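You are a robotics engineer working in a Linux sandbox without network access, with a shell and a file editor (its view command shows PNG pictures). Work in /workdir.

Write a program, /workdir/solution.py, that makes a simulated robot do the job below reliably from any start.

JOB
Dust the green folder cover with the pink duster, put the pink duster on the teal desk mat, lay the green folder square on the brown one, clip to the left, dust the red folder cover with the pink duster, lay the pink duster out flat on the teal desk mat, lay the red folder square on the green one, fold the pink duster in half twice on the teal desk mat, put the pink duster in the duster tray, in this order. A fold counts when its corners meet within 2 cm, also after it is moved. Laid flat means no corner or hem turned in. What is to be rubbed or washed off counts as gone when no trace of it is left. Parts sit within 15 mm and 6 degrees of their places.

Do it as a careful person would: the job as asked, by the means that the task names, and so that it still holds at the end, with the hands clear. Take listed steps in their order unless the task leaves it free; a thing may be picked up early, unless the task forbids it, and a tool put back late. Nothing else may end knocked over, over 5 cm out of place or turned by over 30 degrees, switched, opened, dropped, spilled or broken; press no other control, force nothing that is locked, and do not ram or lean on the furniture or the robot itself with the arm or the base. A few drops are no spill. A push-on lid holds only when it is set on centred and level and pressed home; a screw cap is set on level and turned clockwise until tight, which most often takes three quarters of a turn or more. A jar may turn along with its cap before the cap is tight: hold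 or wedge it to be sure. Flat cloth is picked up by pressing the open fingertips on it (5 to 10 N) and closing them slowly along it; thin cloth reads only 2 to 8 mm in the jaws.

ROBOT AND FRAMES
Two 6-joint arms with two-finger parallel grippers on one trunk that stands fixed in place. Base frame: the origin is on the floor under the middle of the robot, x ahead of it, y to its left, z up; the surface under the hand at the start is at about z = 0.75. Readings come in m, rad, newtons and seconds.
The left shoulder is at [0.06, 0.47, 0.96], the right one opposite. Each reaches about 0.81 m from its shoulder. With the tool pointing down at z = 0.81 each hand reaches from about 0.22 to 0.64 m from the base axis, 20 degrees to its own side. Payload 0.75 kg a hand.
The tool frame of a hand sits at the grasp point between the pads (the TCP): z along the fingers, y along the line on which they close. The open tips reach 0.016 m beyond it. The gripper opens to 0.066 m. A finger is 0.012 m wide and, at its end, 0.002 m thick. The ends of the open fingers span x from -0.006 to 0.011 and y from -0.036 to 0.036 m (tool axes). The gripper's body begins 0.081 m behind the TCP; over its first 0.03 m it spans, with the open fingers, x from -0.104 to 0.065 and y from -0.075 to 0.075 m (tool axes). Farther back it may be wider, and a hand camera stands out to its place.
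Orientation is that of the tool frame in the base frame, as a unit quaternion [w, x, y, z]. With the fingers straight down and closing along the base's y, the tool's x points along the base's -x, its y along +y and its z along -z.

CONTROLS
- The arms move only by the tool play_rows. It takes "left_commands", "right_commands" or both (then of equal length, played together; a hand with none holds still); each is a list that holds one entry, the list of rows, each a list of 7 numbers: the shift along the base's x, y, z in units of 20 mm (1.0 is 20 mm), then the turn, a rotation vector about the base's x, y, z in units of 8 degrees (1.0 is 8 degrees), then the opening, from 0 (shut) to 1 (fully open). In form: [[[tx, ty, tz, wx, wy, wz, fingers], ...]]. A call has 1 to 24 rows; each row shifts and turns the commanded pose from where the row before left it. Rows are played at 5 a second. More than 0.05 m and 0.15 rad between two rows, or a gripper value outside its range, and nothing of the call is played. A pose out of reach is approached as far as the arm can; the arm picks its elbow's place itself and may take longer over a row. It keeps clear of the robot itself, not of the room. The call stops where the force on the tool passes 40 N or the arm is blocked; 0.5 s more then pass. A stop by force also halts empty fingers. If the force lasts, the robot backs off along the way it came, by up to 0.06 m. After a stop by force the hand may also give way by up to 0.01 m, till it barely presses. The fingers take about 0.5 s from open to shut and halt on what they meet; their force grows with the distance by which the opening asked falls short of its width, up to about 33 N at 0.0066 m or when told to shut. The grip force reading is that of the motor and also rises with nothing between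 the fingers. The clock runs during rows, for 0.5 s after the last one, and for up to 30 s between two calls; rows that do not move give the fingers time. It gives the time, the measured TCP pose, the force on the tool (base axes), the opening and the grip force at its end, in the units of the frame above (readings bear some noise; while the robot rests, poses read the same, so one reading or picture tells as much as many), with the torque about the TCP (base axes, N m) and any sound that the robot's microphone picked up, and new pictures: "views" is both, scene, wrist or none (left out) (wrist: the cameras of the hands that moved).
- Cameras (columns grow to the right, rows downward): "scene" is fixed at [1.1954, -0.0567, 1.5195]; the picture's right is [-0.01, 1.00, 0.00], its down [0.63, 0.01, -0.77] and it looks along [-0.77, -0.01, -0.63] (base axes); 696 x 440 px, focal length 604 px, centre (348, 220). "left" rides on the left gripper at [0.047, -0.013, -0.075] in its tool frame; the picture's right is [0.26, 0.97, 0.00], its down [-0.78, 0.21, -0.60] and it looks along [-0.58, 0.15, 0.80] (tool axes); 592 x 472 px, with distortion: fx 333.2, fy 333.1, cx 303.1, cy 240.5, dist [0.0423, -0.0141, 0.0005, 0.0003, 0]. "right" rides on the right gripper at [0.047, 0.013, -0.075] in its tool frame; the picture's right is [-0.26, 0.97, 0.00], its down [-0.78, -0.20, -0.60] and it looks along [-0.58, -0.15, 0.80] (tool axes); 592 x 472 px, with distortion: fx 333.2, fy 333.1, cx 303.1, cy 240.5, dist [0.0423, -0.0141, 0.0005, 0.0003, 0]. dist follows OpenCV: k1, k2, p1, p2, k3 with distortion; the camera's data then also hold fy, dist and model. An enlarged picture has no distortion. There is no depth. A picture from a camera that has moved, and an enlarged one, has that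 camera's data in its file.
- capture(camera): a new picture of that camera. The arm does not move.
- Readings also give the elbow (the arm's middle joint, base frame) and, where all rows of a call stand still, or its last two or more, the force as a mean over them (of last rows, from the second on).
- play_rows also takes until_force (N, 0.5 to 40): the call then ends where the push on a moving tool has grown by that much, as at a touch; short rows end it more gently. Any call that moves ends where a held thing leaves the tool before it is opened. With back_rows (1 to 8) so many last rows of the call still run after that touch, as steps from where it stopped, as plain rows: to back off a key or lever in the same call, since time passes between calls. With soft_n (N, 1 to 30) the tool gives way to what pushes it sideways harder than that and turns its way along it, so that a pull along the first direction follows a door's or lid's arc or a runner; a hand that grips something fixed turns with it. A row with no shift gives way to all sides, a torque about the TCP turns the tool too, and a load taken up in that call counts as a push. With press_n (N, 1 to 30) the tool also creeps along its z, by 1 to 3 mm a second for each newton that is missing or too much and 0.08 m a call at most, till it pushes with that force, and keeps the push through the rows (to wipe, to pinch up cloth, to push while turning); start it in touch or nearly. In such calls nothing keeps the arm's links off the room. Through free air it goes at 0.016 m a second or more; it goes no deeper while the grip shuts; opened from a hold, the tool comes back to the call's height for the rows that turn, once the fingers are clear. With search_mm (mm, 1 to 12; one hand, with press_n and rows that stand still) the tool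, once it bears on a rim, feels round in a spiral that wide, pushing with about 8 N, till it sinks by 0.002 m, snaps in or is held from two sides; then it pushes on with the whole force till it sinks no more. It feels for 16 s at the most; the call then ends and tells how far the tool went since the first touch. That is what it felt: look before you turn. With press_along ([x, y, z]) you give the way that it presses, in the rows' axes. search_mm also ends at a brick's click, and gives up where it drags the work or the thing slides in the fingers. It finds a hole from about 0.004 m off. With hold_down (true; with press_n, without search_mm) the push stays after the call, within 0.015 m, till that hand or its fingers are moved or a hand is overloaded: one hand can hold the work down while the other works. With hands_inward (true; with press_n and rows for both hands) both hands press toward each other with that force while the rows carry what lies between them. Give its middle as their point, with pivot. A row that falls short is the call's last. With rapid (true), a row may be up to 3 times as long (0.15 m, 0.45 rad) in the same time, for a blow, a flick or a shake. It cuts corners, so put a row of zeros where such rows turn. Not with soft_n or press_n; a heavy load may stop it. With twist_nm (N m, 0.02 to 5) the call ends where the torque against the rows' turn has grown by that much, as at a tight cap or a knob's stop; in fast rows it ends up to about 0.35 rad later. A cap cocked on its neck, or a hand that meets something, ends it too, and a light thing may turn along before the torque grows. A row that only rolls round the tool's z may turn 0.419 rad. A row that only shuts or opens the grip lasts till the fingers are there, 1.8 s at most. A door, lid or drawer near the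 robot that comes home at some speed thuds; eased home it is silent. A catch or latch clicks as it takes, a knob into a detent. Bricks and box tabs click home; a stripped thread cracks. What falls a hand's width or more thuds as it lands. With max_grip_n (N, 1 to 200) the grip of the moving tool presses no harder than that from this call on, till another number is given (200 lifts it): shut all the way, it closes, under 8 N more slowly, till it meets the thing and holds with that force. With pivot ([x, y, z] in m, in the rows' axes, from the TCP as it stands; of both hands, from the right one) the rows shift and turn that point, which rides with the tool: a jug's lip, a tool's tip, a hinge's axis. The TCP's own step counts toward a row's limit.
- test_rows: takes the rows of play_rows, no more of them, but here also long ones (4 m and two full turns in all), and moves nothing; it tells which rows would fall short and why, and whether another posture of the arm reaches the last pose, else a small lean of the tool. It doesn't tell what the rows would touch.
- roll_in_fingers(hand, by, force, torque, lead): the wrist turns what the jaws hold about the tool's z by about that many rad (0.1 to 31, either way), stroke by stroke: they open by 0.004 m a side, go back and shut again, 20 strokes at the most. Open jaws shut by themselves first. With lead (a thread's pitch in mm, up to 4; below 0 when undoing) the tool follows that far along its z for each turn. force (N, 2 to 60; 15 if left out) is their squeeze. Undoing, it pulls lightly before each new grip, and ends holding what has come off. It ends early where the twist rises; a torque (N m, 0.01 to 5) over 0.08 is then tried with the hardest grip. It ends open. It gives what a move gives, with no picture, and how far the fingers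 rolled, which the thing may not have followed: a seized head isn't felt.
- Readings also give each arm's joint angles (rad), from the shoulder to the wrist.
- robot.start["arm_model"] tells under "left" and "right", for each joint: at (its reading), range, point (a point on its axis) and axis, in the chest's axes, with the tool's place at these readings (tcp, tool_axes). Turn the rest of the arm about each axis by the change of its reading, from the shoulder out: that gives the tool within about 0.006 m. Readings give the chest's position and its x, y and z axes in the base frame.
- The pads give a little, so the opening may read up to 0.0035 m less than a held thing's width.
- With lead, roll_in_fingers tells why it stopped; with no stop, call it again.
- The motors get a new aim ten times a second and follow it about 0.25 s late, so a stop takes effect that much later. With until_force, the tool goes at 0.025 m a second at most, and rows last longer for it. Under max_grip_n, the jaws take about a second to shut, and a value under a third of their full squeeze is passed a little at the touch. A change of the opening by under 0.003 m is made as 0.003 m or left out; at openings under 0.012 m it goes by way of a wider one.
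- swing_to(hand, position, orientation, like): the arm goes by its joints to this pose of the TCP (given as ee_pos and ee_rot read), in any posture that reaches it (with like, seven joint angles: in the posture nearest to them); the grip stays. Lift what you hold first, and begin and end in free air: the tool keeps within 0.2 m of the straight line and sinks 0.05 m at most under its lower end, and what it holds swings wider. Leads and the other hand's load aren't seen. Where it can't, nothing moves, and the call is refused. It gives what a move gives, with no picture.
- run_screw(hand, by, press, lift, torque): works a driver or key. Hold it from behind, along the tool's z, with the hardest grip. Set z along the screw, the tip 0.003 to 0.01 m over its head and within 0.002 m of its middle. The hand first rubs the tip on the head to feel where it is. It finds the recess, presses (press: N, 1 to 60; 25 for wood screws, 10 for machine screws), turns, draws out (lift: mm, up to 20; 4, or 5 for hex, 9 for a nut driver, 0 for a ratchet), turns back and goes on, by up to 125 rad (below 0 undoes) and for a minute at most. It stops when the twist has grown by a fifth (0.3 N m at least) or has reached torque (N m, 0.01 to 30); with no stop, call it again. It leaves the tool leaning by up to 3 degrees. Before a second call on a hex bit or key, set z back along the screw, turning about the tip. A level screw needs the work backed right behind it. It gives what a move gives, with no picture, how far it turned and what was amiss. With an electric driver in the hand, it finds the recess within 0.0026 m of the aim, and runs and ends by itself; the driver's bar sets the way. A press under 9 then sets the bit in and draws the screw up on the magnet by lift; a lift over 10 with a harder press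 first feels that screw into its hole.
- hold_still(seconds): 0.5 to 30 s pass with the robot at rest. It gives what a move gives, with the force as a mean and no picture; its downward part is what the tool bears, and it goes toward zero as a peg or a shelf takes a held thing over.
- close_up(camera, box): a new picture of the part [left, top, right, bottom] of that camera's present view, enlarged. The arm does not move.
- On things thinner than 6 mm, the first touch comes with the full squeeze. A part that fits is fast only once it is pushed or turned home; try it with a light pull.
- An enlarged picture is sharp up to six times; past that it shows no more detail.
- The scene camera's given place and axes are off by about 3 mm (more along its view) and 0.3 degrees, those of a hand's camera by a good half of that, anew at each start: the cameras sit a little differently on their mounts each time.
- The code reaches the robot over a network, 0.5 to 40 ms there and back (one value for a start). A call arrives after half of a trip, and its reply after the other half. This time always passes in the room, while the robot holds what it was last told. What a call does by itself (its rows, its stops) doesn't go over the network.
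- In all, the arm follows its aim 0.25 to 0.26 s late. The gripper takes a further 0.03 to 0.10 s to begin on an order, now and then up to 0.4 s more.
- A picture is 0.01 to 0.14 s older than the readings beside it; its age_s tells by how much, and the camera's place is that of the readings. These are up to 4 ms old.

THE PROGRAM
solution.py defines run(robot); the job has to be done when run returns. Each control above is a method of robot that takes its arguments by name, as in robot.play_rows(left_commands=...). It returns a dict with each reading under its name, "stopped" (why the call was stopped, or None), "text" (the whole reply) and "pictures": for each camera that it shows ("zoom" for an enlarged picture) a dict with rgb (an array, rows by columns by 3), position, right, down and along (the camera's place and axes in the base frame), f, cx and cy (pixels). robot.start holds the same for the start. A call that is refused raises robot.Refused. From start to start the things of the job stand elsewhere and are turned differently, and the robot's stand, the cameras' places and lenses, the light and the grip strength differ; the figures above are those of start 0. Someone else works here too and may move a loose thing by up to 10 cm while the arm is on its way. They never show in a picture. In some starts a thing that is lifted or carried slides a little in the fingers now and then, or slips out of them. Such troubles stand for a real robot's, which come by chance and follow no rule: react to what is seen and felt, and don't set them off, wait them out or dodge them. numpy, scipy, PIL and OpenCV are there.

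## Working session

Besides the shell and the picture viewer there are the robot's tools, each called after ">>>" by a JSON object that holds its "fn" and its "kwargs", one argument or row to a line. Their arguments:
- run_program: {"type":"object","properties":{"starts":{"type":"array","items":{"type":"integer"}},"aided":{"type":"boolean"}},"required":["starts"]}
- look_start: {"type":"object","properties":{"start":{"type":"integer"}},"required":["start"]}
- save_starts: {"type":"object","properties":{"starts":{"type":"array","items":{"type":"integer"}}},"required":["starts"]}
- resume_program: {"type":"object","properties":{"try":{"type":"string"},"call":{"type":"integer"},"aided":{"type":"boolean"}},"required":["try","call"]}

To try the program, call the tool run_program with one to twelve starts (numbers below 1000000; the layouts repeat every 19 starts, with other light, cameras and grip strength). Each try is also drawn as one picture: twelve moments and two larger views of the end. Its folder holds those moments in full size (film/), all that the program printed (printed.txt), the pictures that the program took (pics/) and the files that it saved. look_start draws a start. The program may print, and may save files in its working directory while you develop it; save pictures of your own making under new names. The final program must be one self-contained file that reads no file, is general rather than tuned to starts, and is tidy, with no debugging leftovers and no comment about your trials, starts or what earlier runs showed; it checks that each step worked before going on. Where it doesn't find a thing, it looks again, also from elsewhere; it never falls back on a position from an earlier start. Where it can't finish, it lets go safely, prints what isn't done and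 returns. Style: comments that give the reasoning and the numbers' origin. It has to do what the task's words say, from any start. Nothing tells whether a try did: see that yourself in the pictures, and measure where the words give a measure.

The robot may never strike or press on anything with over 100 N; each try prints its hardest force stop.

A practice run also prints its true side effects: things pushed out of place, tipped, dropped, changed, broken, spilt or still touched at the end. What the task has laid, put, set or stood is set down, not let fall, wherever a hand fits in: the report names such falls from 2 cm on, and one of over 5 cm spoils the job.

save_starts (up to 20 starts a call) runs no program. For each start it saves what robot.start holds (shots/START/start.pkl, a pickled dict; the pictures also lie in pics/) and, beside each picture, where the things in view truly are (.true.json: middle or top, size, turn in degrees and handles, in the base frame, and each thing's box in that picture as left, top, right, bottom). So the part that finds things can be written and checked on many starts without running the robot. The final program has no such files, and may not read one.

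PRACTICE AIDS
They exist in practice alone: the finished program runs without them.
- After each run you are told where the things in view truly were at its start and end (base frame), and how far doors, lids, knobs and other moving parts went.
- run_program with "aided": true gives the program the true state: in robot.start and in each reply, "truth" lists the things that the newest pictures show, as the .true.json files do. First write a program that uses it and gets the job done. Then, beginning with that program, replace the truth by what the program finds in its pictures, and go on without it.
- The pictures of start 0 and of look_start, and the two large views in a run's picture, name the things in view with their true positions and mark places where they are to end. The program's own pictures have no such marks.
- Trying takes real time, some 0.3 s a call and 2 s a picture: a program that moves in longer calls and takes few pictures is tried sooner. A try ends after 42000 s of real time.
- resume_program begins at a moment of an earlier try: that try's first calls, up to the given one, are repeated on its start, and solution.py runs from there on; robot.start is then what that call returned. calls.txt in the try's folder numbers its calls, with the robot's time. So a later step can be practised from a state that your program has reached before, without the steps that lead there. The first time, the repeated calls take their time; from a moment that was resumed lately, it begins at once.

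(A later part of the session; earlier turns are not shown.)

```bash
cd /workdir; sed -n 1,420p dev/m_job.py
```

```text
# ----------------------------------------------------------------------------- the desk

DUSTER_LENGTH, DUSTER_WIDTH = 0.270, 0.297      # along and across its stripes
SHAPES = {"teal": (MAT_SIZE, MAT_OUTLINE, 0.004), "pale": (TRAY_SIZE, TRAY_OUTLINE, 0.035)}
NAMES = {"teal": "desk mat", "pale": "tray"}
# The cover, which ends 22 mm short of the spine, as 10 by 6 patches of about 35 mm.
PATCHES = np.array([(u, v) for u in np.linspace(-0.164, 0.164, 10) for v in np.linspace(-0.093, 0.0775, 6)])


def level(v):
    return unit(v * vec(1, 1, 0))


def azimuth(v):
    return np.degrees(np.arctan2(v[1], v[0]))


def park(*hands):
    """Take empty hands up and back to their waiting places."""
    for hand in hands:
        hand.go_by(hand.upright)
    paths = [hand.path() for hand in hands]
    for path in paths:
        path.to(at_height(path.tip, max(path.tip[2], 0.90)))
        path.to(vec(np.clip(path.tip[0] - 0.08, 0.24, 0.40), (path.tip[1] + path.hand.park[1]) / 2, 1.0))
        path.to(path.hand.park, path.hand.park_rot, JAW)
    play(*paths)
    for hand in hands:
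        hand.settle()


def locate(view, colour, height, near=None, tilt_doubt=1e-4):
    """Pose of a rigid thing in one picture and the share of its outline that is seen.
    It is sought at the place given, or else all over the desk."""
    size, shape, thickness = SHAPES.get(colour, (FOLDER_SIZE, FOLDER_OUTLINE, FOLDER_THICKNESS))
    image = without_fingers(likeness(view, colour), view.hand)
    if near is None:
        pose, _ = search_pose(view, image, height, size, shape, thickness)
    else:
        pose, _ = fit_pose(view, image, Pose(*near.middle[:2], height, near.yaw), shape, thickness)
    if colour == "pale":
        image, thickness = lit_face(view, image, pose, size), 0.0
    elif colour != "teal":
        # A folder shows the edge of its top, except at the spine, which is coloured down to its foot.
        image, thickness = np.where(spine_zone(view, pose), image, lit_face(view, image, pose, size)), thickness * (shape[1][:, 1:2] > 0.9)
    pose, share = refine_pose(view, image, pose, shape, thickness, tilt_doubt)
    # Beyond the arms' reach there are other things of like colours.
    return pose, share * (pose.middle[0] < 0.70)


class Desk:
    """Finds the things of the job, with the scene camera and from the hands."""

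    def __init__(self, robot, left, right):
        self.robot, self.left, self.right = robot, left, right
        self.gain, self.whole, self.mat = 1.0, View(robot.start["pictures"]["scene"]), None

    def look(self):
        return View(self.robot.capture(camera="scene")["pictures"]["scene"], self.gain)

    def look_at(self, pose, half=0.22):
        box = self.whole.box([pose.at(u, v) for u in (-half, half) for v in (-half, half)])
        return View(self.robot.close_up(camera="scene", box=box)["pictures"]["zoom"], self.gain)

    def from_scene(self, colour, height, near):
        pose, share = (near, 0.0) if near is None else locate(self.look_at(near), colour, height, near)
        if share < 0.75:
            found, _ = locate(self.look(), colour, height)
            pose, share = max(locate(self.look_at(found), colour, height, found), (pose, share), key=lambda entry: entry[1])
        return pose, share

    def from_hand(self, colour, height, near):
        """From this far behind and above, a folder lies clear of the fingers in the hand's picture. The hand's
        turn is some degrees off there, which the mat's outline in the same picture puts right."""
        hand, side = (self.left, 1) if near.middle[1] > 0.05 else (self.right, -1)
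        play(hand.path().to(vec(max(near.middle[0] - 0.22, 0.16), near.middle[1] - side * 0.09, 1.13), pointing(0, 5), JAW), views="wrist")
        view, tcp = hand.view(), hand.tcp
        park(hand)
        if self.mat and colour != "teal":
            rotation, shift, support = fit_camera_to_mat(view, self.mat, tcp, (0.004, 0.06))
            view = view.corrected(rotation, tcp, shift) if support >= 20 else view
        return max((locate(view, colour, height, guess, 0.006) for guess in (near, None)), key=lambda entry: entry[1])

    def find(self, colour, height, near=None):
        """The pose of the thing of that colour whose top is at that height. Where the scene camera does not
        show it well, a free hand looks: first where the thing is expected, then all along the desk."""
        looks = [(self.from_scene, near, 0.6)]
        if not (self.left.holding or self.right.holding):
            places = [near] * (near is not None) + [Pose(0.47, y, height, 0) for y in (0.25, -0.12, -0.5)]
            looks += [(self.from_hand, place, 0.5) for place in places]
        for look, place, enough in looks + [(self.from_scene, near, 0.38)]:
            pose, share = look(colour, height, place)
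            note_find(self, look.__name__, colour, pose, share) #D
            if share > enough:
                return pose
        raise Failed(f"the {NAMES.get(colour, colour + ' folder')} was not found")

    def find_mat(self):
        first = self.mat is None
        self.mat = self.find("teal", MAT_TOP, self.mat)
        if first:
            self.gain = colour_gain(self.look_at(self.mat), self.mat)

    def has_moved(self, colour, pose):
        """Whether a thing, which a hand may now partly hide, has left the pose."""
        now, share = locate(self.look_at(pose), colour, pose.middle[2], pose)
        note("# moved?", colour, mm(now.middle - pose.middle), round(share, 2)) #D
        return share < 0.2 or np.linalg.norm(now.middle - pose.middle) > 0.008

    def follow(self, colour, pose, least=0.012):
        """The pose of a thing that is now partly covered: the one given, unless it is clearly seen
        at least that far from it."""
        if self.has_moved(colour, pose):
            now, share = self.from_scene(colour, pose.middle[2], pose)
            note_find(self, "follow", colour, now, share) #D
            if share > 0.33 and least < np.linalg.norm(now.middle - pose.middle) < 0.13:
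                return now
        return pose

    def protrusion(self, colour, pose):
        """Where a covered folder shows most beyond its outline at that pose: the point of its edge, the
        outward direction and how far. The brown one is judged by its spine alone, as wood is brown too."""
        view = self.look_at(pose)
        image, worst = likeness(view, colour), (pose.middle, pose.left, 0.0)
        stations, normals = silhouette(view, pose, outline(FOLDER_CORNERS, 0.04), 0.0)
        for outward in [pose.left] if colour == "brown" else [pose.left, -pose.left, pose.ahead, -pose.ahead]:
            points = stations[normals @ outward > 0.99]
            offsets, clarities = np.transpose([find_hem(view, image, point, outward, 0.06, FOLDER_THICKNESS) for point in points])
            offsets = offsets * (clarities > 0.35) * (offsets > 0)
            # Weighting by the offsets picks the middle of a shifted side, and the end of a turned one.
            weights = offsets / (offsets.sum() + 1e-9)
            if np.count_nonzero(offsets) > 1 and weights @ offsets > worst[2]:
                worst = weights @ (points + np.outer(offsets, outward)), outward, weights @ offsets
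        return worst

    def greyness(self, colour, cover):
        """For each patch of a cover, its weakest colour channel over its strongest; NaN where it is hidden.
        Dust adds 0.1 to 0.2, and the camera's grain up to 0.01."""
        view = self.look_at(cover)
        keep("cover", view, dict(cover=cover.__dict__)) #D
        spots = Plan(Pose(0, 0, 0, 0), -0.010, 0.0101, -0.010, 0.0101, 0.002).points.reshape(-1, 3)
        points = cover.middle + (np.c_[PATCHES, np.zeros(len(PATCHES))][:, None] + spots) @ cover.axes.T
        colours = np.array([np.median(view.sample(view.rgb[..., channel], points), axis=1) for channel in range(3)])
        seen = np.median(view.sample(likeness(view, colour), points), axis=1) > 0.3
        return np.where(seen, colours.min(0) / (colours.max(0) + 1e-6), np.nan)

    def duster_outline(self):
        """Corners of the duster's silhouette: near left, near right, far right, far left.
        Also the share of the area between them that the cloth fills."""
        mat = self.mat
        view = self.look_at(mat, 0.30)
        image, plan = likeness(view, "pale"), Plan(mat.moved(0, 0, z=CLOTH_TOP - MAT_TOP), -0.3, 0.3, -0.32, 0.32, 0.002)
        labels, count = ndimage.label(ndimage.binary_opening(view.sample(image, plan.points) > 0.5, iterations=2))
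        on_mat = (np.abs(plan.local[..., :2]) < vec(*MAT_SIZE) / 2).all(-1)
        weight = np.bincount(labels.ravel(), (np.nan_to_num(view.sample(likeness(view, "pink"), plan.points)) + on_mat).ravel())
        if not count or weight[1:].max() < 800:
            raise Failed("the duster is not on the mat")
        points = plan.points[labels == 1 + weight[1:].argmax()]
        angle = np.radians((cv2.minAreaRect(np.float32(points[:, :2]))[2] + 45) % 90 - 45)
        ahead, left = turn(Z, angle).T[:2]
        corners = []
        for u, v in ((-1, 1), (-1, -1), (1, -1), (1, 1)):
            rough = points[(points @ (u * ahead + v * left)).argmax()]
            fine = find_corner(view, image, rough, u * ahead, v * left, reach=0.015)
            corners.append(rough if fine is None else fine)
        corners = np.array(corners)
        return corners, len(points) * plan.cell**2 / (cv2.contourArea(np.float32(corners[:, :2])) + 1e-6)

    def strip_corner(self, guess, first, second):
        """A corner of the silhouette of the duster folded once, which is two layers high."""
        view = self.look_at(Pose(*guess, 0), 0.10)
        return find_corner(view, likeness(view, "pale"), at_height(guess, MAT_TOP + 0.012), first, second, 0.011)


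def shortfall(corners):
    """By how much the shortest side or diagonal falls short of that of the duster lying flat."""
    diagonal = np.hypot(DUSTER_LENGTH, DUSTER_WIDTH)
    flat = {(0, 1): DUSTER_WIDTH, (2, 3): DUSTER_WIDTH, (1, 2): DUSTER_LENGTH, (0, 3): DUSTER_LENGTH, (0, 2): diagonal, (1, 3): diagonal}
    return max(length - np.linalg.norm(corners[a] - corners[b]) for (a, b), length in flat.items())


# ----------------------------------------------------------------------------- the duster

INSET = 0.020                   # the corners are held this far in from the side hems
SPAN = DUSTER_WIDTH - 2 * INSET
BITE = 0.023                    # how much of a single hem goes into the jaws
GRIP_FORCE = 28                 # N; with no force given, the jaws stall on cloth at 3 to 6 N
# The top layer of the first fold comes to lie inside the second one, which pushes its ends out by 19 mm in all
# (pi times the cloth's thickness). Laid this far to the right, it stands out as much at either end.
TOP_SHIFT = 0.012
MIDWAY = 0.065                  # from the hems of the duster folded once to its middle


class Bite:
    """A pinch at an edge of the duster: one finger stands on the mat outside the edge, the other on the
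    cloth. Closing turns the edge up between the jaws, which then hold it by its faces."""

    def __init__(self, hand, edge, inward, yaw, depth, gap, lean, roll=0.0):
        self.hand, self.inward, self.opening, self.landed = hand, inward, depth + gap, None
        half_rise = self.opening / 2 * np.sin(np.radians(lean))
        self.tip = at_height(edge + inward * (depth - self.opening / 2), MAT_TOP + half_rise + 0.001)
        rot = turn(inward, np.radians(roll)) @ pointing(yaw, lean, azimuth(inward))
        # Any further lean that the reach needs is about the closing line, so that both tips stay down.
        self.rot = hand.within_reach(self.tip + 0.02 * Z, rot, rot[:, 1], 0.013)
        if self.rot[2, 2] > -0.68:
            self.rot = hand.within_reach(self.tip, hand.within_reach(self.tip, rot, margin=-0.01), rot[:, 1], 0.01)


def hover(bites, back=0.0):
    paths = [b.hand.path().to(b.tip - back + vec(-0.02, 0, 0.19), b.rot, JAW).to(b.tip - back + 0.11 * Z, b.rot, step=0.025) for b in bites]
    play(*paths, views="wrist")


def pinch(bites, press, follow=0.0):
    """Carry out the bites and lift a little. follow is how far the hand is sent inward as it closes, in half
    openings: a little over 1, as the arm gives, keeps the inner finger still, so that it drags no layer along."""
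    play(*[b.hand.path().to(b.tip + 0.05 * Z, b.rot, b.opening, step=0.025) for b in bites])
    log("low", bites, wrist=True) #D
    steer(*[(b.hand, b.tip + 0.022 * Z, b.rot) for b in bites])
    steer(*[(b.hand, b.tip + 0.003 * Z, b.rot) for b in bites], step=0.008)
    for bite in bites:
        bite.landed = bite.hand.tip
    log("down", bites) #D
    paths = [b.hand.path().to(rows=4).by(b.inward * follow * b.opening / 2, grip=0, rows=4).to(rows=3) for b in bites]
    play(*paths, press_n=press, press_along=[0, 0, -1], max_grip_n=GRIP_FORCE)
    log("shut", bites) #D
    for bite in bites:
        # The push has left the aim about 8 mm under the tips, wherever it was before.
        bite.hand.aim = at_height(bite.hand.aim, bite.hand.tip[2] - 0.008)
    play(*[b.hand.path().to(b.hand.tip + 0.045 * Z + 0.012 * b.inward, step=0.015) for b in bites], views="wrist")
    log("lifted", bites) #D


def let_go(hands, outward, opening):
    """Open so that the inner finger stays put and the turned-up edge falls flat, then rise."""
    for hand in hands:
        hand.holding = False
    play(*[hand.path().by(outward * opening / 2, grip=opening, rows=4).by(0.09 * Z, step=0.025) for hand in hands])


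def put_back(bites):
    steer(*[(b.hand, at_height(b.hand.tip - 0.012 * b.inward, b.tip[2] + 0.010), b.rot) for b in bites])
    let_go([b.hand for b in bites], -bites[0].inward, bites[0].opening)
    park(*[b.hand for b in bites])


class Duster:
    """Everything that is done with the duster."""

    def __init__(self, desk):
        self.desk = desk
        self.left, self.right = self.hands = desk.left, desk.right
        self.held = {}          # for each hand on the hem, its orientation with the hem along y
        self.dusty = {}         # for each cover, its greyness before it was wiped
        self.packet = None      # the corner where the folded duster's hems meet, and the way from there to its fold
        self.reached_tray = False

    def calibrate(self, hand, new_posture=False):
        """Correct the hand's readings by where its camera sees the mat's outline."""
        doubt = (0.004, 0.06) if new_posture or not hand.calibrated else (0.002, 0.015)
        rotation, shift, support = fit_camera_to_mat(hand.view(), self.desk.mat, hand.tcp, doubt)
        note("# cal", hand.side, support, mm(shift), np.degrees(Rotation.from_matrix(rotation).as_rotvec()).round(1)) #D
        if support >= 25:
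            hand.correct(rotation, shift)
            hand.upright = hand.bearings
            if not hand.calibrated:
                hand.calibrated, hand.gain = True, colour_gain(hand.view(), self.desk.mat)

    def corner_bites(self, corners, depth, lean):
        left = level(corners[0] - corners[1])
        ahead = np.cross(left, Z)
        # With the tips nearer than 0.245 m the hands' bodies would meet; leaning apart gains 3.8 mm a degree.
        roll = np.clip((0.245 + 2 * INSET - np.linalg.norm(corners[0] - corners[1])) / 0.0038, 0, 30)
        return [Bite(hand, corner - side * INSET * left, ahead, azimuth(ahead) - side * 90, depth, 0.009, lean, -side * roll)
                for hand, corner, side in zip(self.hands, corners, (1, -1))]

    def corners_from_hands(self, guesses, reach):
        """The left and right near corners of the cloth on the mat, each as the hand over it sees it."""
        left = level(guesses[0] - guesses[1])
        views = [hand.view() for hand in self.hands]
        return [find_corner(view, likeness(view, "pale"), guess, -np.cross(left, Z), side * left, reach=reach)
                for view, guess, side in zip(views, guesses, (1, -1))]

    def take_near_corners(self):
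        """Take the duster by its two near corners, one in each hand. Where it lies folded once, the hands
        lean less, so that the outer fingers pass over the lower layer and take the top one alone."""
        for attempt in range(6):
            self.desk.find_mat()
            corners, _ = self.desk.duster_outline()
            note_corners("scene", corners, range(4)) #D
            if np.linalg.norm(corners[0] - corners[1]) < 0.17:
                raise Failed("the duster lies too bunched for two hands")
            doubled = max(np.linalg.norm(corners[:2] - corners[:1:-1], axis=1)) < 0.7 * DUSTER_LENGTH
            lean = 5 - attempt % 3 * 2 if doubled else 9
            hover(self.corner_bites(corners, BITE, lean))
            if self.desk.has_moved("teal", self.desk.mat) and attempt < 2:
                park(*self.hands)
                continue
            for hand in self.hands:
                self.calibrate(hand)
            seen = self.corners_from_hands(corners, 0.02)
            note_corners("wrist", seen, (0, 1)) #D
            if attempt < 2 and all(corner is None for corner in seen):
                park(*self.hands)
                continue
            near_left, near_right = (old if new is None else new for old, new in zip(corners, seen))
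            near_left = near_left - doubled * TOP_SHIFT * level(near_left - near_right)
            bites = self.corner_bites([near_left, near_right], BITE + 0.002 * (attempt % 3), lean)
            pinch(bites, 6 + attempt / 2)
            if all(EMPTY < hand.width < (0.0036 if doubled else JAW) for hand in self.hands):
                for bite in bites:
                    bite.hand.holding = True
                    self.held[bite.hand] = turn(Z, -np.radians(azimuth(bite.inward))) @ bite.rot
                return
            put_back(bites)
        raise Failed("the duster's corners could not be picked up")

    def hem_ends(self, hem):
        """The hands' places for the held hem to lie taut across that pose."""
        return [(hand, hem.at(0, side * (SPAN / 2 + 0.002), 0.003), hem.axes @ self.held[hand])
                for hand, side in zip(self.hands, (1, -1))]

    def lay_down(self):
        """The free hem lands first; the hands come back and down on an arc that keeps the cloth taut and
        drags it by 2 cm, so that no hem stays turned under."""
        mat = self.desk.mat
        ends, ahead, length = self.hem_ends(Pose(*mat.at(-0.145 + BITE, 0), mat.yaw)), mat.ahead, DUSTER_LENGTH - BITE
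        travel(ends, [ahead * (length + 0.032) + Z * (length + 0.05)], 0.04)
        arc = [(1.0, 1.0), (0.46, 0.69), (0.18, 0.37), (0.04, 0.145)]
        travel(ends, [ahead * (length + 0.032) + Z * (length + 0.025)] + [ahead * (out * length + 0.012) + Z * up * length for out, up in arc])
        steer(*[(hand, tip + 0.008 * Z, rot) for hand, tip, rot in ends])
        let_go(self.hands, -ahead, BITE + 0.009)
        park(*self.hands)

    def lay_by_corner(self, hand):
        """Lay down the duster that hangs from one hand only: drawn along the mat's diagonal, it opens out."""
        mat, side = self.desk.mat, 1 if hand is self.left else -1
        end, rot = mat.at(-0.145 + BITE, side * SPAN / 2), mat.axes @ self.held[hand]
        inward = level(mat.at(DUSTER_LENGTH, -side * DUSTER_WIDTH) - mat.middle)
        travel([(hand, end, rot)], [inward * out + Z * up for out, up in ((0.22, 0.38), (0.22, 0.32), (0.08, 0.20), (0.01, 0.08), (0.0, 0.03))], 0.03)
        steer((hand, end + 0.011 * Z, rot))
        let_go([hand], -mat.ahead, BITE + 0.009)
        park(hand)

    def set_down(self):
        """Lay the duster on the mat, by as many corners as are still in the fingers."""
        for hand in self.hands:
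            hand.holding &= hand.width > EMPTY
        holders = [hand for hand in self.hands if hand.holding]
        if holders:
            play(*[hand.path().to(at_height(hand.aim, max(hand.aim[2], 0.95)), step=0.03) for hand in self.hands])
        if len(holders) == 2:
            self.lay_down()
        elif holders:
            park(*[hand for hand in self.hands if not hand.holding])
            self.lay_by_corner(*holders)

    def lies_flat(self):
        corners, filled = self.desk.duster_outline()
        note_corners(f"laid short={shortfall(corners) * 1000:.0f} filled={filled:.2f}", corners, range(4)) #D
        # The least that can turn in, a corner's tip, shortens a diagonal by 19 mm.
        return shortfall(corners) < 0.014 and filled > 0.95

    def lay_flat(self):
        for _ in range(4):
            if not self.left.holding:
                self.take_near_corners()
            self.lay_down()
            if self.lies_flat():
                return
        raise Failed("the duster does not lie flat")

    # -- dusting

    # The fingertip keeps to this part of a cover, where the folder is supported and cannot tip.
    # The cloth under it cleans about 4 cm to each side, given some 7 cm of rubbing.
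    WIPE_LOW, WIPE_HIGH = vec(-0.154, -0.081), vec(0.154, 0.077)

    def whole_cover(self):
        """Strokes over all of a cover: lanes, then round the rim, with a scrub at each corner."""
        (near, right), (far, left) = self.WIPE_LOW, self.WIPE_HIGH
        lanes = [[(near, v), (far, v)][::(-1) ** (i + 1)] for i, v in enumerate(np.linspace(left, right, 7))]
        rim = [vec(near, right), vec(far, right), vec(far, left), vec(near, left), vec(near, right)]
        return lanes + [self.scrub(corner) for corner in rim]

    def scrub(self, spot):
        """Twice round a small square that holds the spot."""
        middle = np.clip(spot, self.WIPE_LOW + 0.02, self.WIPE_HIGH - 0.02)
        out = 0.02 * np.sign(middle)
        return [middle + out * signs for signs in [(1, 1), (-1, 1), (1, -1)] * 2 + [(1, 1)]]

    def hold_aside(self):
        """Hang the duster over the robot's stand, where it hides nothing from the scene camera."""
        travel([(hand, hand.aim, hand.aim_rot) for hand in self.hands], [0.10 * Z], 0.03)
        travel(self.hem_ends(Pose(0.38, 0, 1.12, 0)), [0 * Z, vec(-0.20, 0, 0.04)], 0.04)

    def rub_along(self, tips, step=MAX_SHIFT):
        """The left hand goes through these places. The right one keeps its corner, so that the duster can be
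        spread again, and trails behind it, leaning away, with the hem as slack as its reach allows."""
        paths = [hand.path() for hand in self.hands]
        for tip in tips:
            home = at_height(SHOULDER[RIGHT] - tip, 0)
            trailing = tip + np.clip(np.linalg.norm(home) - 0.785, 0.212, 0.245) * unit(home) + 0.07 * Z
            trailing[0] = max(trailing[0], 0.24)
            in_step((paths[0], tip, pointing(-90)), (paths[1], trailing, pointing(90, 35, 60)), step=step)
        play(*paths)

    def rub(self, cover, strokes, force, has_moved):
        """Carry out the strokes while the cover stays put; returns those that remain.
        The arm gives 1 mm for each newton, and its true height is some millimetres off, differently from
        place to place. So the push that is read after each stroke corrects the heights around its end.
        The joints' friction holds the hand up while it goes down or outward, and down while it comes back;
        it reads as 3, 1.5 and -4 N."""
        self.rub_along([cover.at(-0.10, 0.03, 0.26), cover.at(-0.10, 0.03, 0.20), cover.at(0, 0.03, 0.06), cover.at(0.03, 0.03, 0.025)], 0.04)
        if has_moved():
            return strokes
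        here, corrections = vec(0.05, 0.03), []
        self.rub_along([cover.at(*here, -0.002)], 0.012)
```

```bash
cd /workdir; sed -n 420,760p dev/m_job.py
```

```text
        self.rub_along([cover.at(*here, -0.002)], 0.012)
        touch = np.clip(0.0009 * (self.left.force[2] - 3 - force), -0.006, 0.012)

        def height(spot):
            return touch + np.clip(sum(change * np.exp(-((spot - at)**2).sum() / 0.2**2) for at, change in corrections), -0.009, 0.006)

        for index, stroke in enumerate(strokes):
            for _ in range(3):
                tips = []
                for there in np.array(stroke):
                    way = cover.at(*there) - cover.at(*here)
                    outward = level(cover.at(*here) - SHOULDER[LEFT]) @ way / (np.linalg.norm(way) + 1e-9)
                    tips += [cover.at(*spot, height(spot) - 0.002 * outward) for spot in (here, there)]
                    here = there
                self.rub_along(tips)
                push = self.left.force[2] + 1.25 - 2.75 * outward
                note("# push", index, round(push, 1), round(height(here) * 1000, 1)) #D
                corrections.append((here, np.clip(0.0005 * (push - force), -0.003, 0.003)))
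                if push > 1.5:
                    break
            if has_moved():
                return strokes[index:]
        return []

    def wipe(self, colour, cover, strokes, force):
        """Carry out the strokes, wherever the cover is moved to meanwhile; returns where it then lies."""
        watchful = True
        for _ in range(5):
            strokes = self.rub(cover, strokes, force, lambda: watchful and self.desk.has_moved(colour, cover))
            self.hold_aside()
            was, cover = cover, self.desk.find(colour, cover.middle[2], cover)
            log("wiped", at=cover) #D
            if not strokes:
                return cover
            # A false alarm comes of the arms hiding the cover from the camera, and would come again.
            watchful = np.linalg.norm(cover.middle - was.middle) > 0.005
        raise Failed(f"the {colour} folder does not stay put")

    def dust(self, colour, height):
        """Wipe all of the cover twice with 5 N, a third of what would drag the folder along. A patch is clean
        when it has lost its dust and another wipe takes nothing more off; the others are scrubbed, harder."""
        cover = self.desk.find(colour, height)
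        if not self.left.holding:
            self.take_near_corners()
        self.hold_aside()
        cover = self.desk.find(colour, height, cover)
        dusty = self.dusty.setdefault(colour, self.desk.greyness(colour, cover))
        cover = self.wipe(colour, cover, self.whole_cover(), 5)
        grey, strokes = self.desk.greyness(colour, cover), self.whole_cover()
        for again in range(5):
            cover = self.wipe(colour, cover, strokes, 5 + 0.7 * again)
            before, grey = grey, self.desk.greyness(colour, cover)
            note_dust(dusty, before, grey) #D
            # Under a glint the dust hardly shows; two scrubs that change nothing settle that.
            left_over = (before - grey > 0.015) | (dusty - grey < 0.05) & (again < 2)
            if not left_over.any():
                break
            strokes = [self.scrub(spot) for spot in PATCHES[left_over]]
        if np.mean(dusty - grey < 0.05) > 0.25:
            raise Failed(f"dust is left on the {colour} cover")

    # -- folding

    def first_fold(self, stack):
        """Hang the duster from its near hem, lay its free half down going outward, and come back over it.
        Returns the near corners of the strip."""
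        self.take_near_corners()
        # The right hand takes the strip's left end next. The farther left the mat lies, the more that end
        # is shifted and turned toward it, as long as the right hand keeps 3 cm clear of the stack of folders.
        mat, length = self.desk.mat, DUSTER_LENGTH - BITE
        far = ramp(mat.middle[1], -0.19, -0.11)
        left = max(np.clip(-0.16 - mat.middle[1], -0.03, 0.03) - 0.012 * far, min(stack.middle[1] + 0.298 - mat.middle[1], 0.03))
        hem = Pose(*mat.at(-0.118 + 0.022 * far, left), mat.yaw + np.radians(18) * far)
        ends = self.hem_ends(hem)

        def go(way, step=0.025, **options):
            travel(ends, [hem.ahead * out + Z * up for out, up in way], step, **options)

        travel([(hand, hand.aim, hand.aim_rot) for hand in self.hands], [0.10 * Z], 0.035)
        go([(0.02, length + 0.07), (-0.04, length + 0.06)], 0.035)
        go([(-0.04, length + 0.025), (0, length), (0.54 * length, 0.72 * length), (0.78 * length, 0.44 * length), (0.82 * length, 0.32 * length)])
        go([(0.55 * length, 0.4 * length), (BITE + 0.04, 0.075), (BITE + 0.008, 0.045)], views="wrist")
        guesses = [hem.at(-0.023, side * DUSTER_WIDTH / 2, CLOTH_TOP - MAT_TOP) for side in (1, -1)]
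        corners = self.corners_from_hands(guesses, 0.035)
        note_corners("bottom", corners, (3, 2)) #D
        for k, (hand, side) in enumerate(zip(self.hands, (1, -1))):
            if corners[k] is None and corners[1 - k] is not None:
                # A hand that leans for reach may have its corner out of view, but sees the hem farther in.
                view, corner = hand.view(), corners[1 - k] + side * DUSTER_WIDTH * hem.left
                offset, clarity = find_hem(view, likeness(view, "pale"), corner - side * 0.05 * hem.left, -hem.ahead, 0.025, 0.006)
                corners[k] = corner - hem.ahead * offset * (clarity > 0.35)
                note_corners("derived", corners, (3, 2), False) #D
        if any(corner is None for corner in corners) or abs(np.linalg.norm(corners[0] - corners[1]) - DUSTER_WIDTH) > 0.02:
            raise Failed("the duster's lower half does not lie flat")
        # Let go, the hem that is turned up in the jaws falls outward, to 10 mm less than the bite's depth.
        across = level(corners[0] - corners[1])
        middle = (corners[0] + corners[1]) / 2 + np.cross(across, Z) * (BITE - 0.010) - across * TOP_SHIFT
        goals = [(hand, at_height(middle + side * across * SPAN / 2, MAT_TOP + 0.013), rot) for (hand, _, rot), side in zip(ends, (1, -1))]
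        steer(*[(hand, tip + 0.012 * Z, rot) for hand, tip, rot in goals])
        steer(*goals, step=0.008)
        log("placed", [Goal(*g[:2]) for g in goals]) #D
        let_go(self.hands, -hem.ahead, BITE + 0.009)
        log("fold1", wrist=self.hands) #D
        park(*self.hands)
        return corners

    def second_fold(self, corners):
        """Take the strip's left end, both layers, and lay it on the right end; corners are those of the lower layer.
        Returns the place of the four corners and the direction from them to the new fold."""
        hand, across = self.right, level(corners[0] - corners[1])
        ahead = np.cross(across, Z)
        # The scene camera sees the right end some millimetres off, but tells well how far it moves from here on.
        before = self.desk.strip_corner(corners[1] - across * TOP_SHIFT / 2, -ahead, -across)
        note_corners("strip", [before, before], (1, 2)) #D
        if before is None:
            raise Failed("the folded duster is not where it was laid")
        # With this depth and lean, the outer fingertip is 10 mm below the inner one and gets under both layers.
        depth, lean, end = 0.036, 16, corners[0] + ahead * MIDWAY
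        bite = Bite(hand, end, -across, azimuth(ahead), depth, 0.006, lean)
        # The strip is dragged left, which straightens it and brings the fold within easy reach of the left hand.
        drag = max(min(-0.175, self.desk.mat.middle[1] + 0.022) - corners[1][1], 0.03)
        # The hand swings over with the cloth, until it leans 22 degrees the other way.
        halfway, rot = (turn(ahead, np.radians(lean + beyond)) @ bite.rot for beyond in (10, 22))
        # The hand's readings are off by up to 6 degrees more or less in the two postures. With cloth in the jaws
        # its camera sees too little, so it takes its bearings for laying down beforehand.
        over = at_height(corners[1] + across * (drag + 0.027), 0.895)
        play(hand.path().to(over + 0.08 * across + 0.05 * Z, halfway, JAW).to(over, rot, step=0.025), views="wrist")
        self.calibrate(hand, True)
        log("rehearse", wrist=[hand]) #D
        laying = hand.bearings
        hover([bite], 0.04 * X)
        self.calibrate(hand, True)
        view = hand.view()
        offset, clarity = find_hem(view, likeness(view, "pale"), end, across, 0.020, 0.006)
        note("# hem", round(offset * 1000, 1), round(clarity, 2)) #D
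        log("look2", wrist=[hand]) #D
        bite = Bite(hand, end + across * offset * (clarity > 0.35), -across, azimuth(ahead), depth, 0.006, lean)
        pinch([bite], 7, 1.8)
        # Two layers read 3.8 to 6.5 mm in the jaws, the top one alone 3.4 mm at most, and a doubled edge 9 mm.
        if not 0.0035 < hand.width < 0.0075:
            put_back([bite])
            raise Failed("the folded duster's end did not come up whole")
        hand.holding = True
        play(hand.path().to(bite.tip + across * (drag - 0.043) + 0.13 * Z, halfway, step=0.025))
        hand.go_by(laying)
        moved = across * (drag - 0.006)
        after = self.desk.strip_corner(before + moved, -ahead, -across)
        if after is not None:
            # Dragged lengthwise the strip keeps near its line; an edge far off that is the hand's, in front of it.
            off = at_height(after - before - moved, 0)
            moved = moved + off - ahead * (off @ ahead) * (abs(off @ ahead) > 0.018)
        corner = at_height(corners[1] + moved, MAT_TOP + 0.012)
        note_corners("dragged", [corner, corners[1] + across * drag], (2, 2)) #D
        # Let go, the hems fall outward, to 10 mm less than the depth that the bite has truly had.
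        off = bite.landed - bite.tip
        to_tip = ahead * (MIDWAY + off @ ahead + 0.002) + across * (depth - off @ across - 0.010) + 0.012 * Z
        return self.lay_over(corner, across, to_tip, rot), across

    def lay_over(self, corner, across, to_tip, rot):
        """Lay the end in the right hand on the strip's other end, with the fingertips that far from its near corner.
        Returns where that corner was seen to be."""
        hand, ahead = self.right, np.cross(across, Z)
        # From a little nearer to the robot, the hand's camera sees the corner beside the cloth that hangs from it.
        back, upright = ahead * min(0.02 + 0.06 * rot[:, 2] @ ahead, 0.035), across * 0.11 + 0.11 * Z
        travel([(hand, corner + to_tip, rot)], [upright, across * 0.02 + 0.07 * Z - back], views="wrist")
        view = hand.view()
        image = likeness(view, "pale")
        for outward, inset, reach in ((-across, ahead * 0.035, 0.034), (-ahead, across * 0.014, 0.025), (-across, ahead * 0.025, 0.010)):
            offset, clarity = find_hem(view, image, corner + inset, outward, reach, 0.011)
            corner = corner + outward * offset * (clarity > 0.6)
            note("# hem2", round(offset * 1000, 1), round(clarity, 2)) #D
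        log("over2", wrist=[hand]) #D
        note_corners("target", [corner, corner], (2, 1), False) #D
        # That look has skewed the fold, which would later pull the top askew; so the fold is rolled anew.
        end = corner + to_tip
        travel([(hand, end, rot)], [upright, across * 0.04 + 0.075 * Z, across * 0.022 + 0.036 * Z])
        steer((hand, end + 0.012 * Z, rot))
        steer((hand, end, rot), step=0.008)
        log("placed", [Goal(hand, end)]) #D
        let_go([hand], -across + 0.4 * Z, 0.048)
        return corner

    def top_corner(self, corner, across):
        """The outermost corner of the packet's upper two layers. They end in a white stripe, and the lower two in a pink one."""
        hand, ahead = self.right, np.cross(across, Z)
        for back in (0.02, 0.05):
            play(hand.path().to(at_height(corner - back * ahead + 0.02 * across, 0.85 + back), pointing(azimuth(ahead)), JAW), views="wrist")
            self.calibrate(hand, True)
            view = hand.view()
            pale = likeness(view, "pale")
            # A hem that hangs over is tinged by the layers under it, but then it is also the packet's outline.
            for image in (pale - likeness(view, "pink"), pale):
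                seen = find_corner(view, image, at_height(corner, MAT_TOP + 0.018), -ahead, -across, 0.0)
                if seen is not None:
                    inspect(self, hand, corner, across, seen) #D
                    return seen
        raise Failed("the duster's corners do not meet")

    def nudge(self, corner, across, shift):
        """Draw the packet's top along by that much, with both open fingertips resting on it."""
        hand, ahead = self.right, np.cross(across, Z)
        rot = pointing(azimuth(ahead) + 90)
        start = at_height(corner + ahead * 0.07 + across * 0.035 - shift / 2, MAT_TOP + 0.024)
        play(hand.path().to(start + 0.05 * Z, rot, JAW, step=0.035))
        steer((hand, start + 0.012 * Z, rot))
        steer((hand, start - 0.010 * Z, rot), step=0.008)
        end = hand.tip + shift
        for _ in range(2):
            steer((hand, at_height(end, hand.tip[2]), rot), step=0.004)
        log("nudging", [Goal(hand, end)]) #D
        # Rising, the hand lags toward the robot and would take the top along.
        play(hand.path().by(0.04 * Z + 0.008 * ahead, step=0.01).by(0.05 * Z))

    def even_up(self, corner, across):
        """Check that the corners meet, and draw the top over if they do not. As that is less exact than
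        laying it, and the check is good to 4 mm, a packet that may be within the 20 mm is left alone."""
        ahead = np.cross(across, Z)
        for attempt in range(3):
            off = at_height(self.top_corner(corner, across) - corner + 0.0015 * ahead, 0)
            # Lying true, the corners span 3 by 8 mm, as the inner layers stand out.
            gap = np.hypot(abs(off @ ahead) + 0.003, abs(off @ across) + 0.008)
            note("# gap seen", round(gap * 1000)) #D
            if gap < (0.022, 0.022, 0.028)[attempt]:
                return
            if attempt < 2:
                self.nudge(corner, across, -off)
        raise Failed("the duster's corners do not meet")

    def fold_twice(self, stack):
        if not self.lies_flat():
            self.lay_flat()
        self.packet = self.second_fold(self.first_fold(stack))
        self.even_up(*self.packet)
        park(self.right)
        log("fold2") #D

    # -- putting it away

    def bite_at_fold(self, fold, across):
        """The left hand's bite on the packet's fold, and its lean. Where it has to reach far, it leans along the
        packet rather than forward, which over the tray would straighten its wrist so that it cannot be steered."""
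        ahead = np.cross(across, Z)
        for lean in range(16, 27, 2):
            bite = Bite(self.left, fold, -across, azimuth(ahead), 0.042, 0.008, lean)
            if bite.rot[:, 2] @ ahead < 0.2:
                break
        return bite, lean

    def take_packet(self):
        """Take the packet by its fold; returns the bite and its lean."""
        corner, across = self.packet
        hand, ahead = self.left, np.cross(across, Z)
        fold = at_height(corner + ahead * MIDWAY + across * DUSTER_WIDTH / 2, MAT_TOP + 0.014)
        for _ in range(4):
            bite, _ = self.bite_at_fold(fold, across)
            # A hand that leans forward for reach keeps the fold in view by staying back as much.
            hover([bite], ahead * (0.015 + 0.10 * bite.rot[:, 2] @ ahead))
            self.calibrate(hand, True)
            view = hand.view()
            offset, clarity = find_hem(view, likeness(view, "pale"), fold, across, 0.03, 0.0)
            note("# spine", round(offset * 1000), round(clarity, 2)) #D
            log("spine", wrist=[hand]) #D
            if clarity < 0.35:
                raise Failed("the folded duster is not where it was laid")
            fold = fold + offset * across
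            bite, lean = self.bite_at_fold(fold, across)
            pinch([bite], 6, 1.4)
            # All four layers read 8.5 mm or more.
            if hand.width > 0.006:
                hand.holding = True
                return bite, lean
            put_back([bite])
        raise Failed("the folded duster could not be picked up")

    def is_in(self, tray, views):
        """Whether the tray's middle shows the duster, of which two thirds are pink, in any of the views."""
        middle = Plan(tray.moved(0, 0, z=-0.009), -0.07, 0.07, -0.05, 0.05, 0.004).points
        pink = [np.nan_to_num(view.sample(likeness(view, "pink"), middle)).mean() for view in views]
        note("# pink", np.round(pink, 2)) #D
        return max(pink) > 0.15

    def into_tray(self, near):
        """Draw the packet over the tray's wall. It stays nearly flat all the way; hung up, its layers would fan out."""
        hand, (_, across) = self.left, self.packet
        tray = self.desk.find("pale", TRAY_TOP, near)
        if self.reached_tray and self.is_in(tray, [self.desk.look_at(tray)]):
            return
        bite, lean = self.take_packet()
        tray = self.desk.follow("pale", tray)
        # The packet goes as straight as the tray's length allows, with its fold 45 mm above the wall.
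        station = np.clip(tray.local(bite.tip)[0], -0.04, 0.04)
        rot = turn(Z, tray.yaw - np.radians(azimuth(across) - 90)) @ bite.rot
        path = hand.path().to(at_height(hand.tip + 0.02 * across, TRAY_TOP + 0.055), step=0.02)
        play(path.to(tray.at(station, -0.12, 0.045), rot, step=0.025))
        log("wall", at=tray, cloth=True) #D
        # Drawn along the tray's floor with the hand low and leaning by 32 degrees, the layers pull straight again.
        rot = turn(tray.ahead, np.radians(lean - 32)) @ rot
        play(hand.path().to(tray.at(station, -0.05, 0.035), step=0.015).to(tray.at(station, -0.008, 0.010), rot, step=0.012))
        log("in1", at=tray, cloth=True) #D
        for left in (0.010, 0.046):
            steer((hand, tray.at(station, left, -0.008), rot), step=0.010)
        self.reached_tray = True
        log("in", at=tray, cloth=True) #D
        let_go([hand], tray.left + 0.6 * Z, 0.030)
        log("let", at=tray, cloth=True, wrist=[hand]) #D
        from_above = hand.view()
        park(hand)
        log("end", at=tray, cloth=True) #D
        if not self.is_in(tray, [from_above, self.desk.look_at(tray)]):
            raise Failed("the duster is not in the tray")


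# ----------------------------------------------------------------------------- the folders

SLOPE, CARRY_SLOPE, SKEW = np.radians(35), np.radians(20), np.radians(8)
FOLDER_BITE = 0.045     # a folder's weight prises a weak grip open unless it is some 35 mm deep in the jaws
OVERHANG = 0.062        # a folder is set down this far to the right, which leaves the lower finger 2 cm of room


def tab_grip(folder, share, station=-0.015):
    """Tip, orientation and snug opening of the right hand on a folder's tab. At share 0 the folder lies flat
    and the hand slopes, so that its body clears the desk. Toward share 1 the folder is raised about its
    spine and the hand flattens until the jaws lie along it. The hand is skewed a little for reach."""
    raised, slope = share * CARRY_SLOPE, SLOPE + share * (CARRY_SLOPE - SLOPE)
    spine = folder.at(station, FOLDER_SIZE[1] / 2, -FOLDER_THICKNESS)
    edge = spine + turn(folder.ahead, -raised) @ (Z * FOLDER_THICKNESS / 2 - folder.left * (FOLDER_SIZE[1] + TAB))
    wedge, sloped = FOLDER_BITE * np.tan(slope - raised), turn(folder.ahead, -slope)
    tip = edge + sloped @ (FOLDER_BITE * (folder.left + np.tan(SKEW) * folder.ahead) + Z * wedge / 2)
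    return tip, sloped @ folder.axes @ turn(Z, -SKEW) @ pointing(0, 90, 90), FOLDER_THICKNESS + wedge


def upper_side(rot):
    """The direction from the lower finger to the upper one."""
    return rot[:, 1] * np.sign(rot[2, 1])


def to_right(folder, distance):
    return Pose(*folder.at(0, -distance), folder.yaw)


def push(hand, point, direction, distance, rot, opening, covered=0.0):
```

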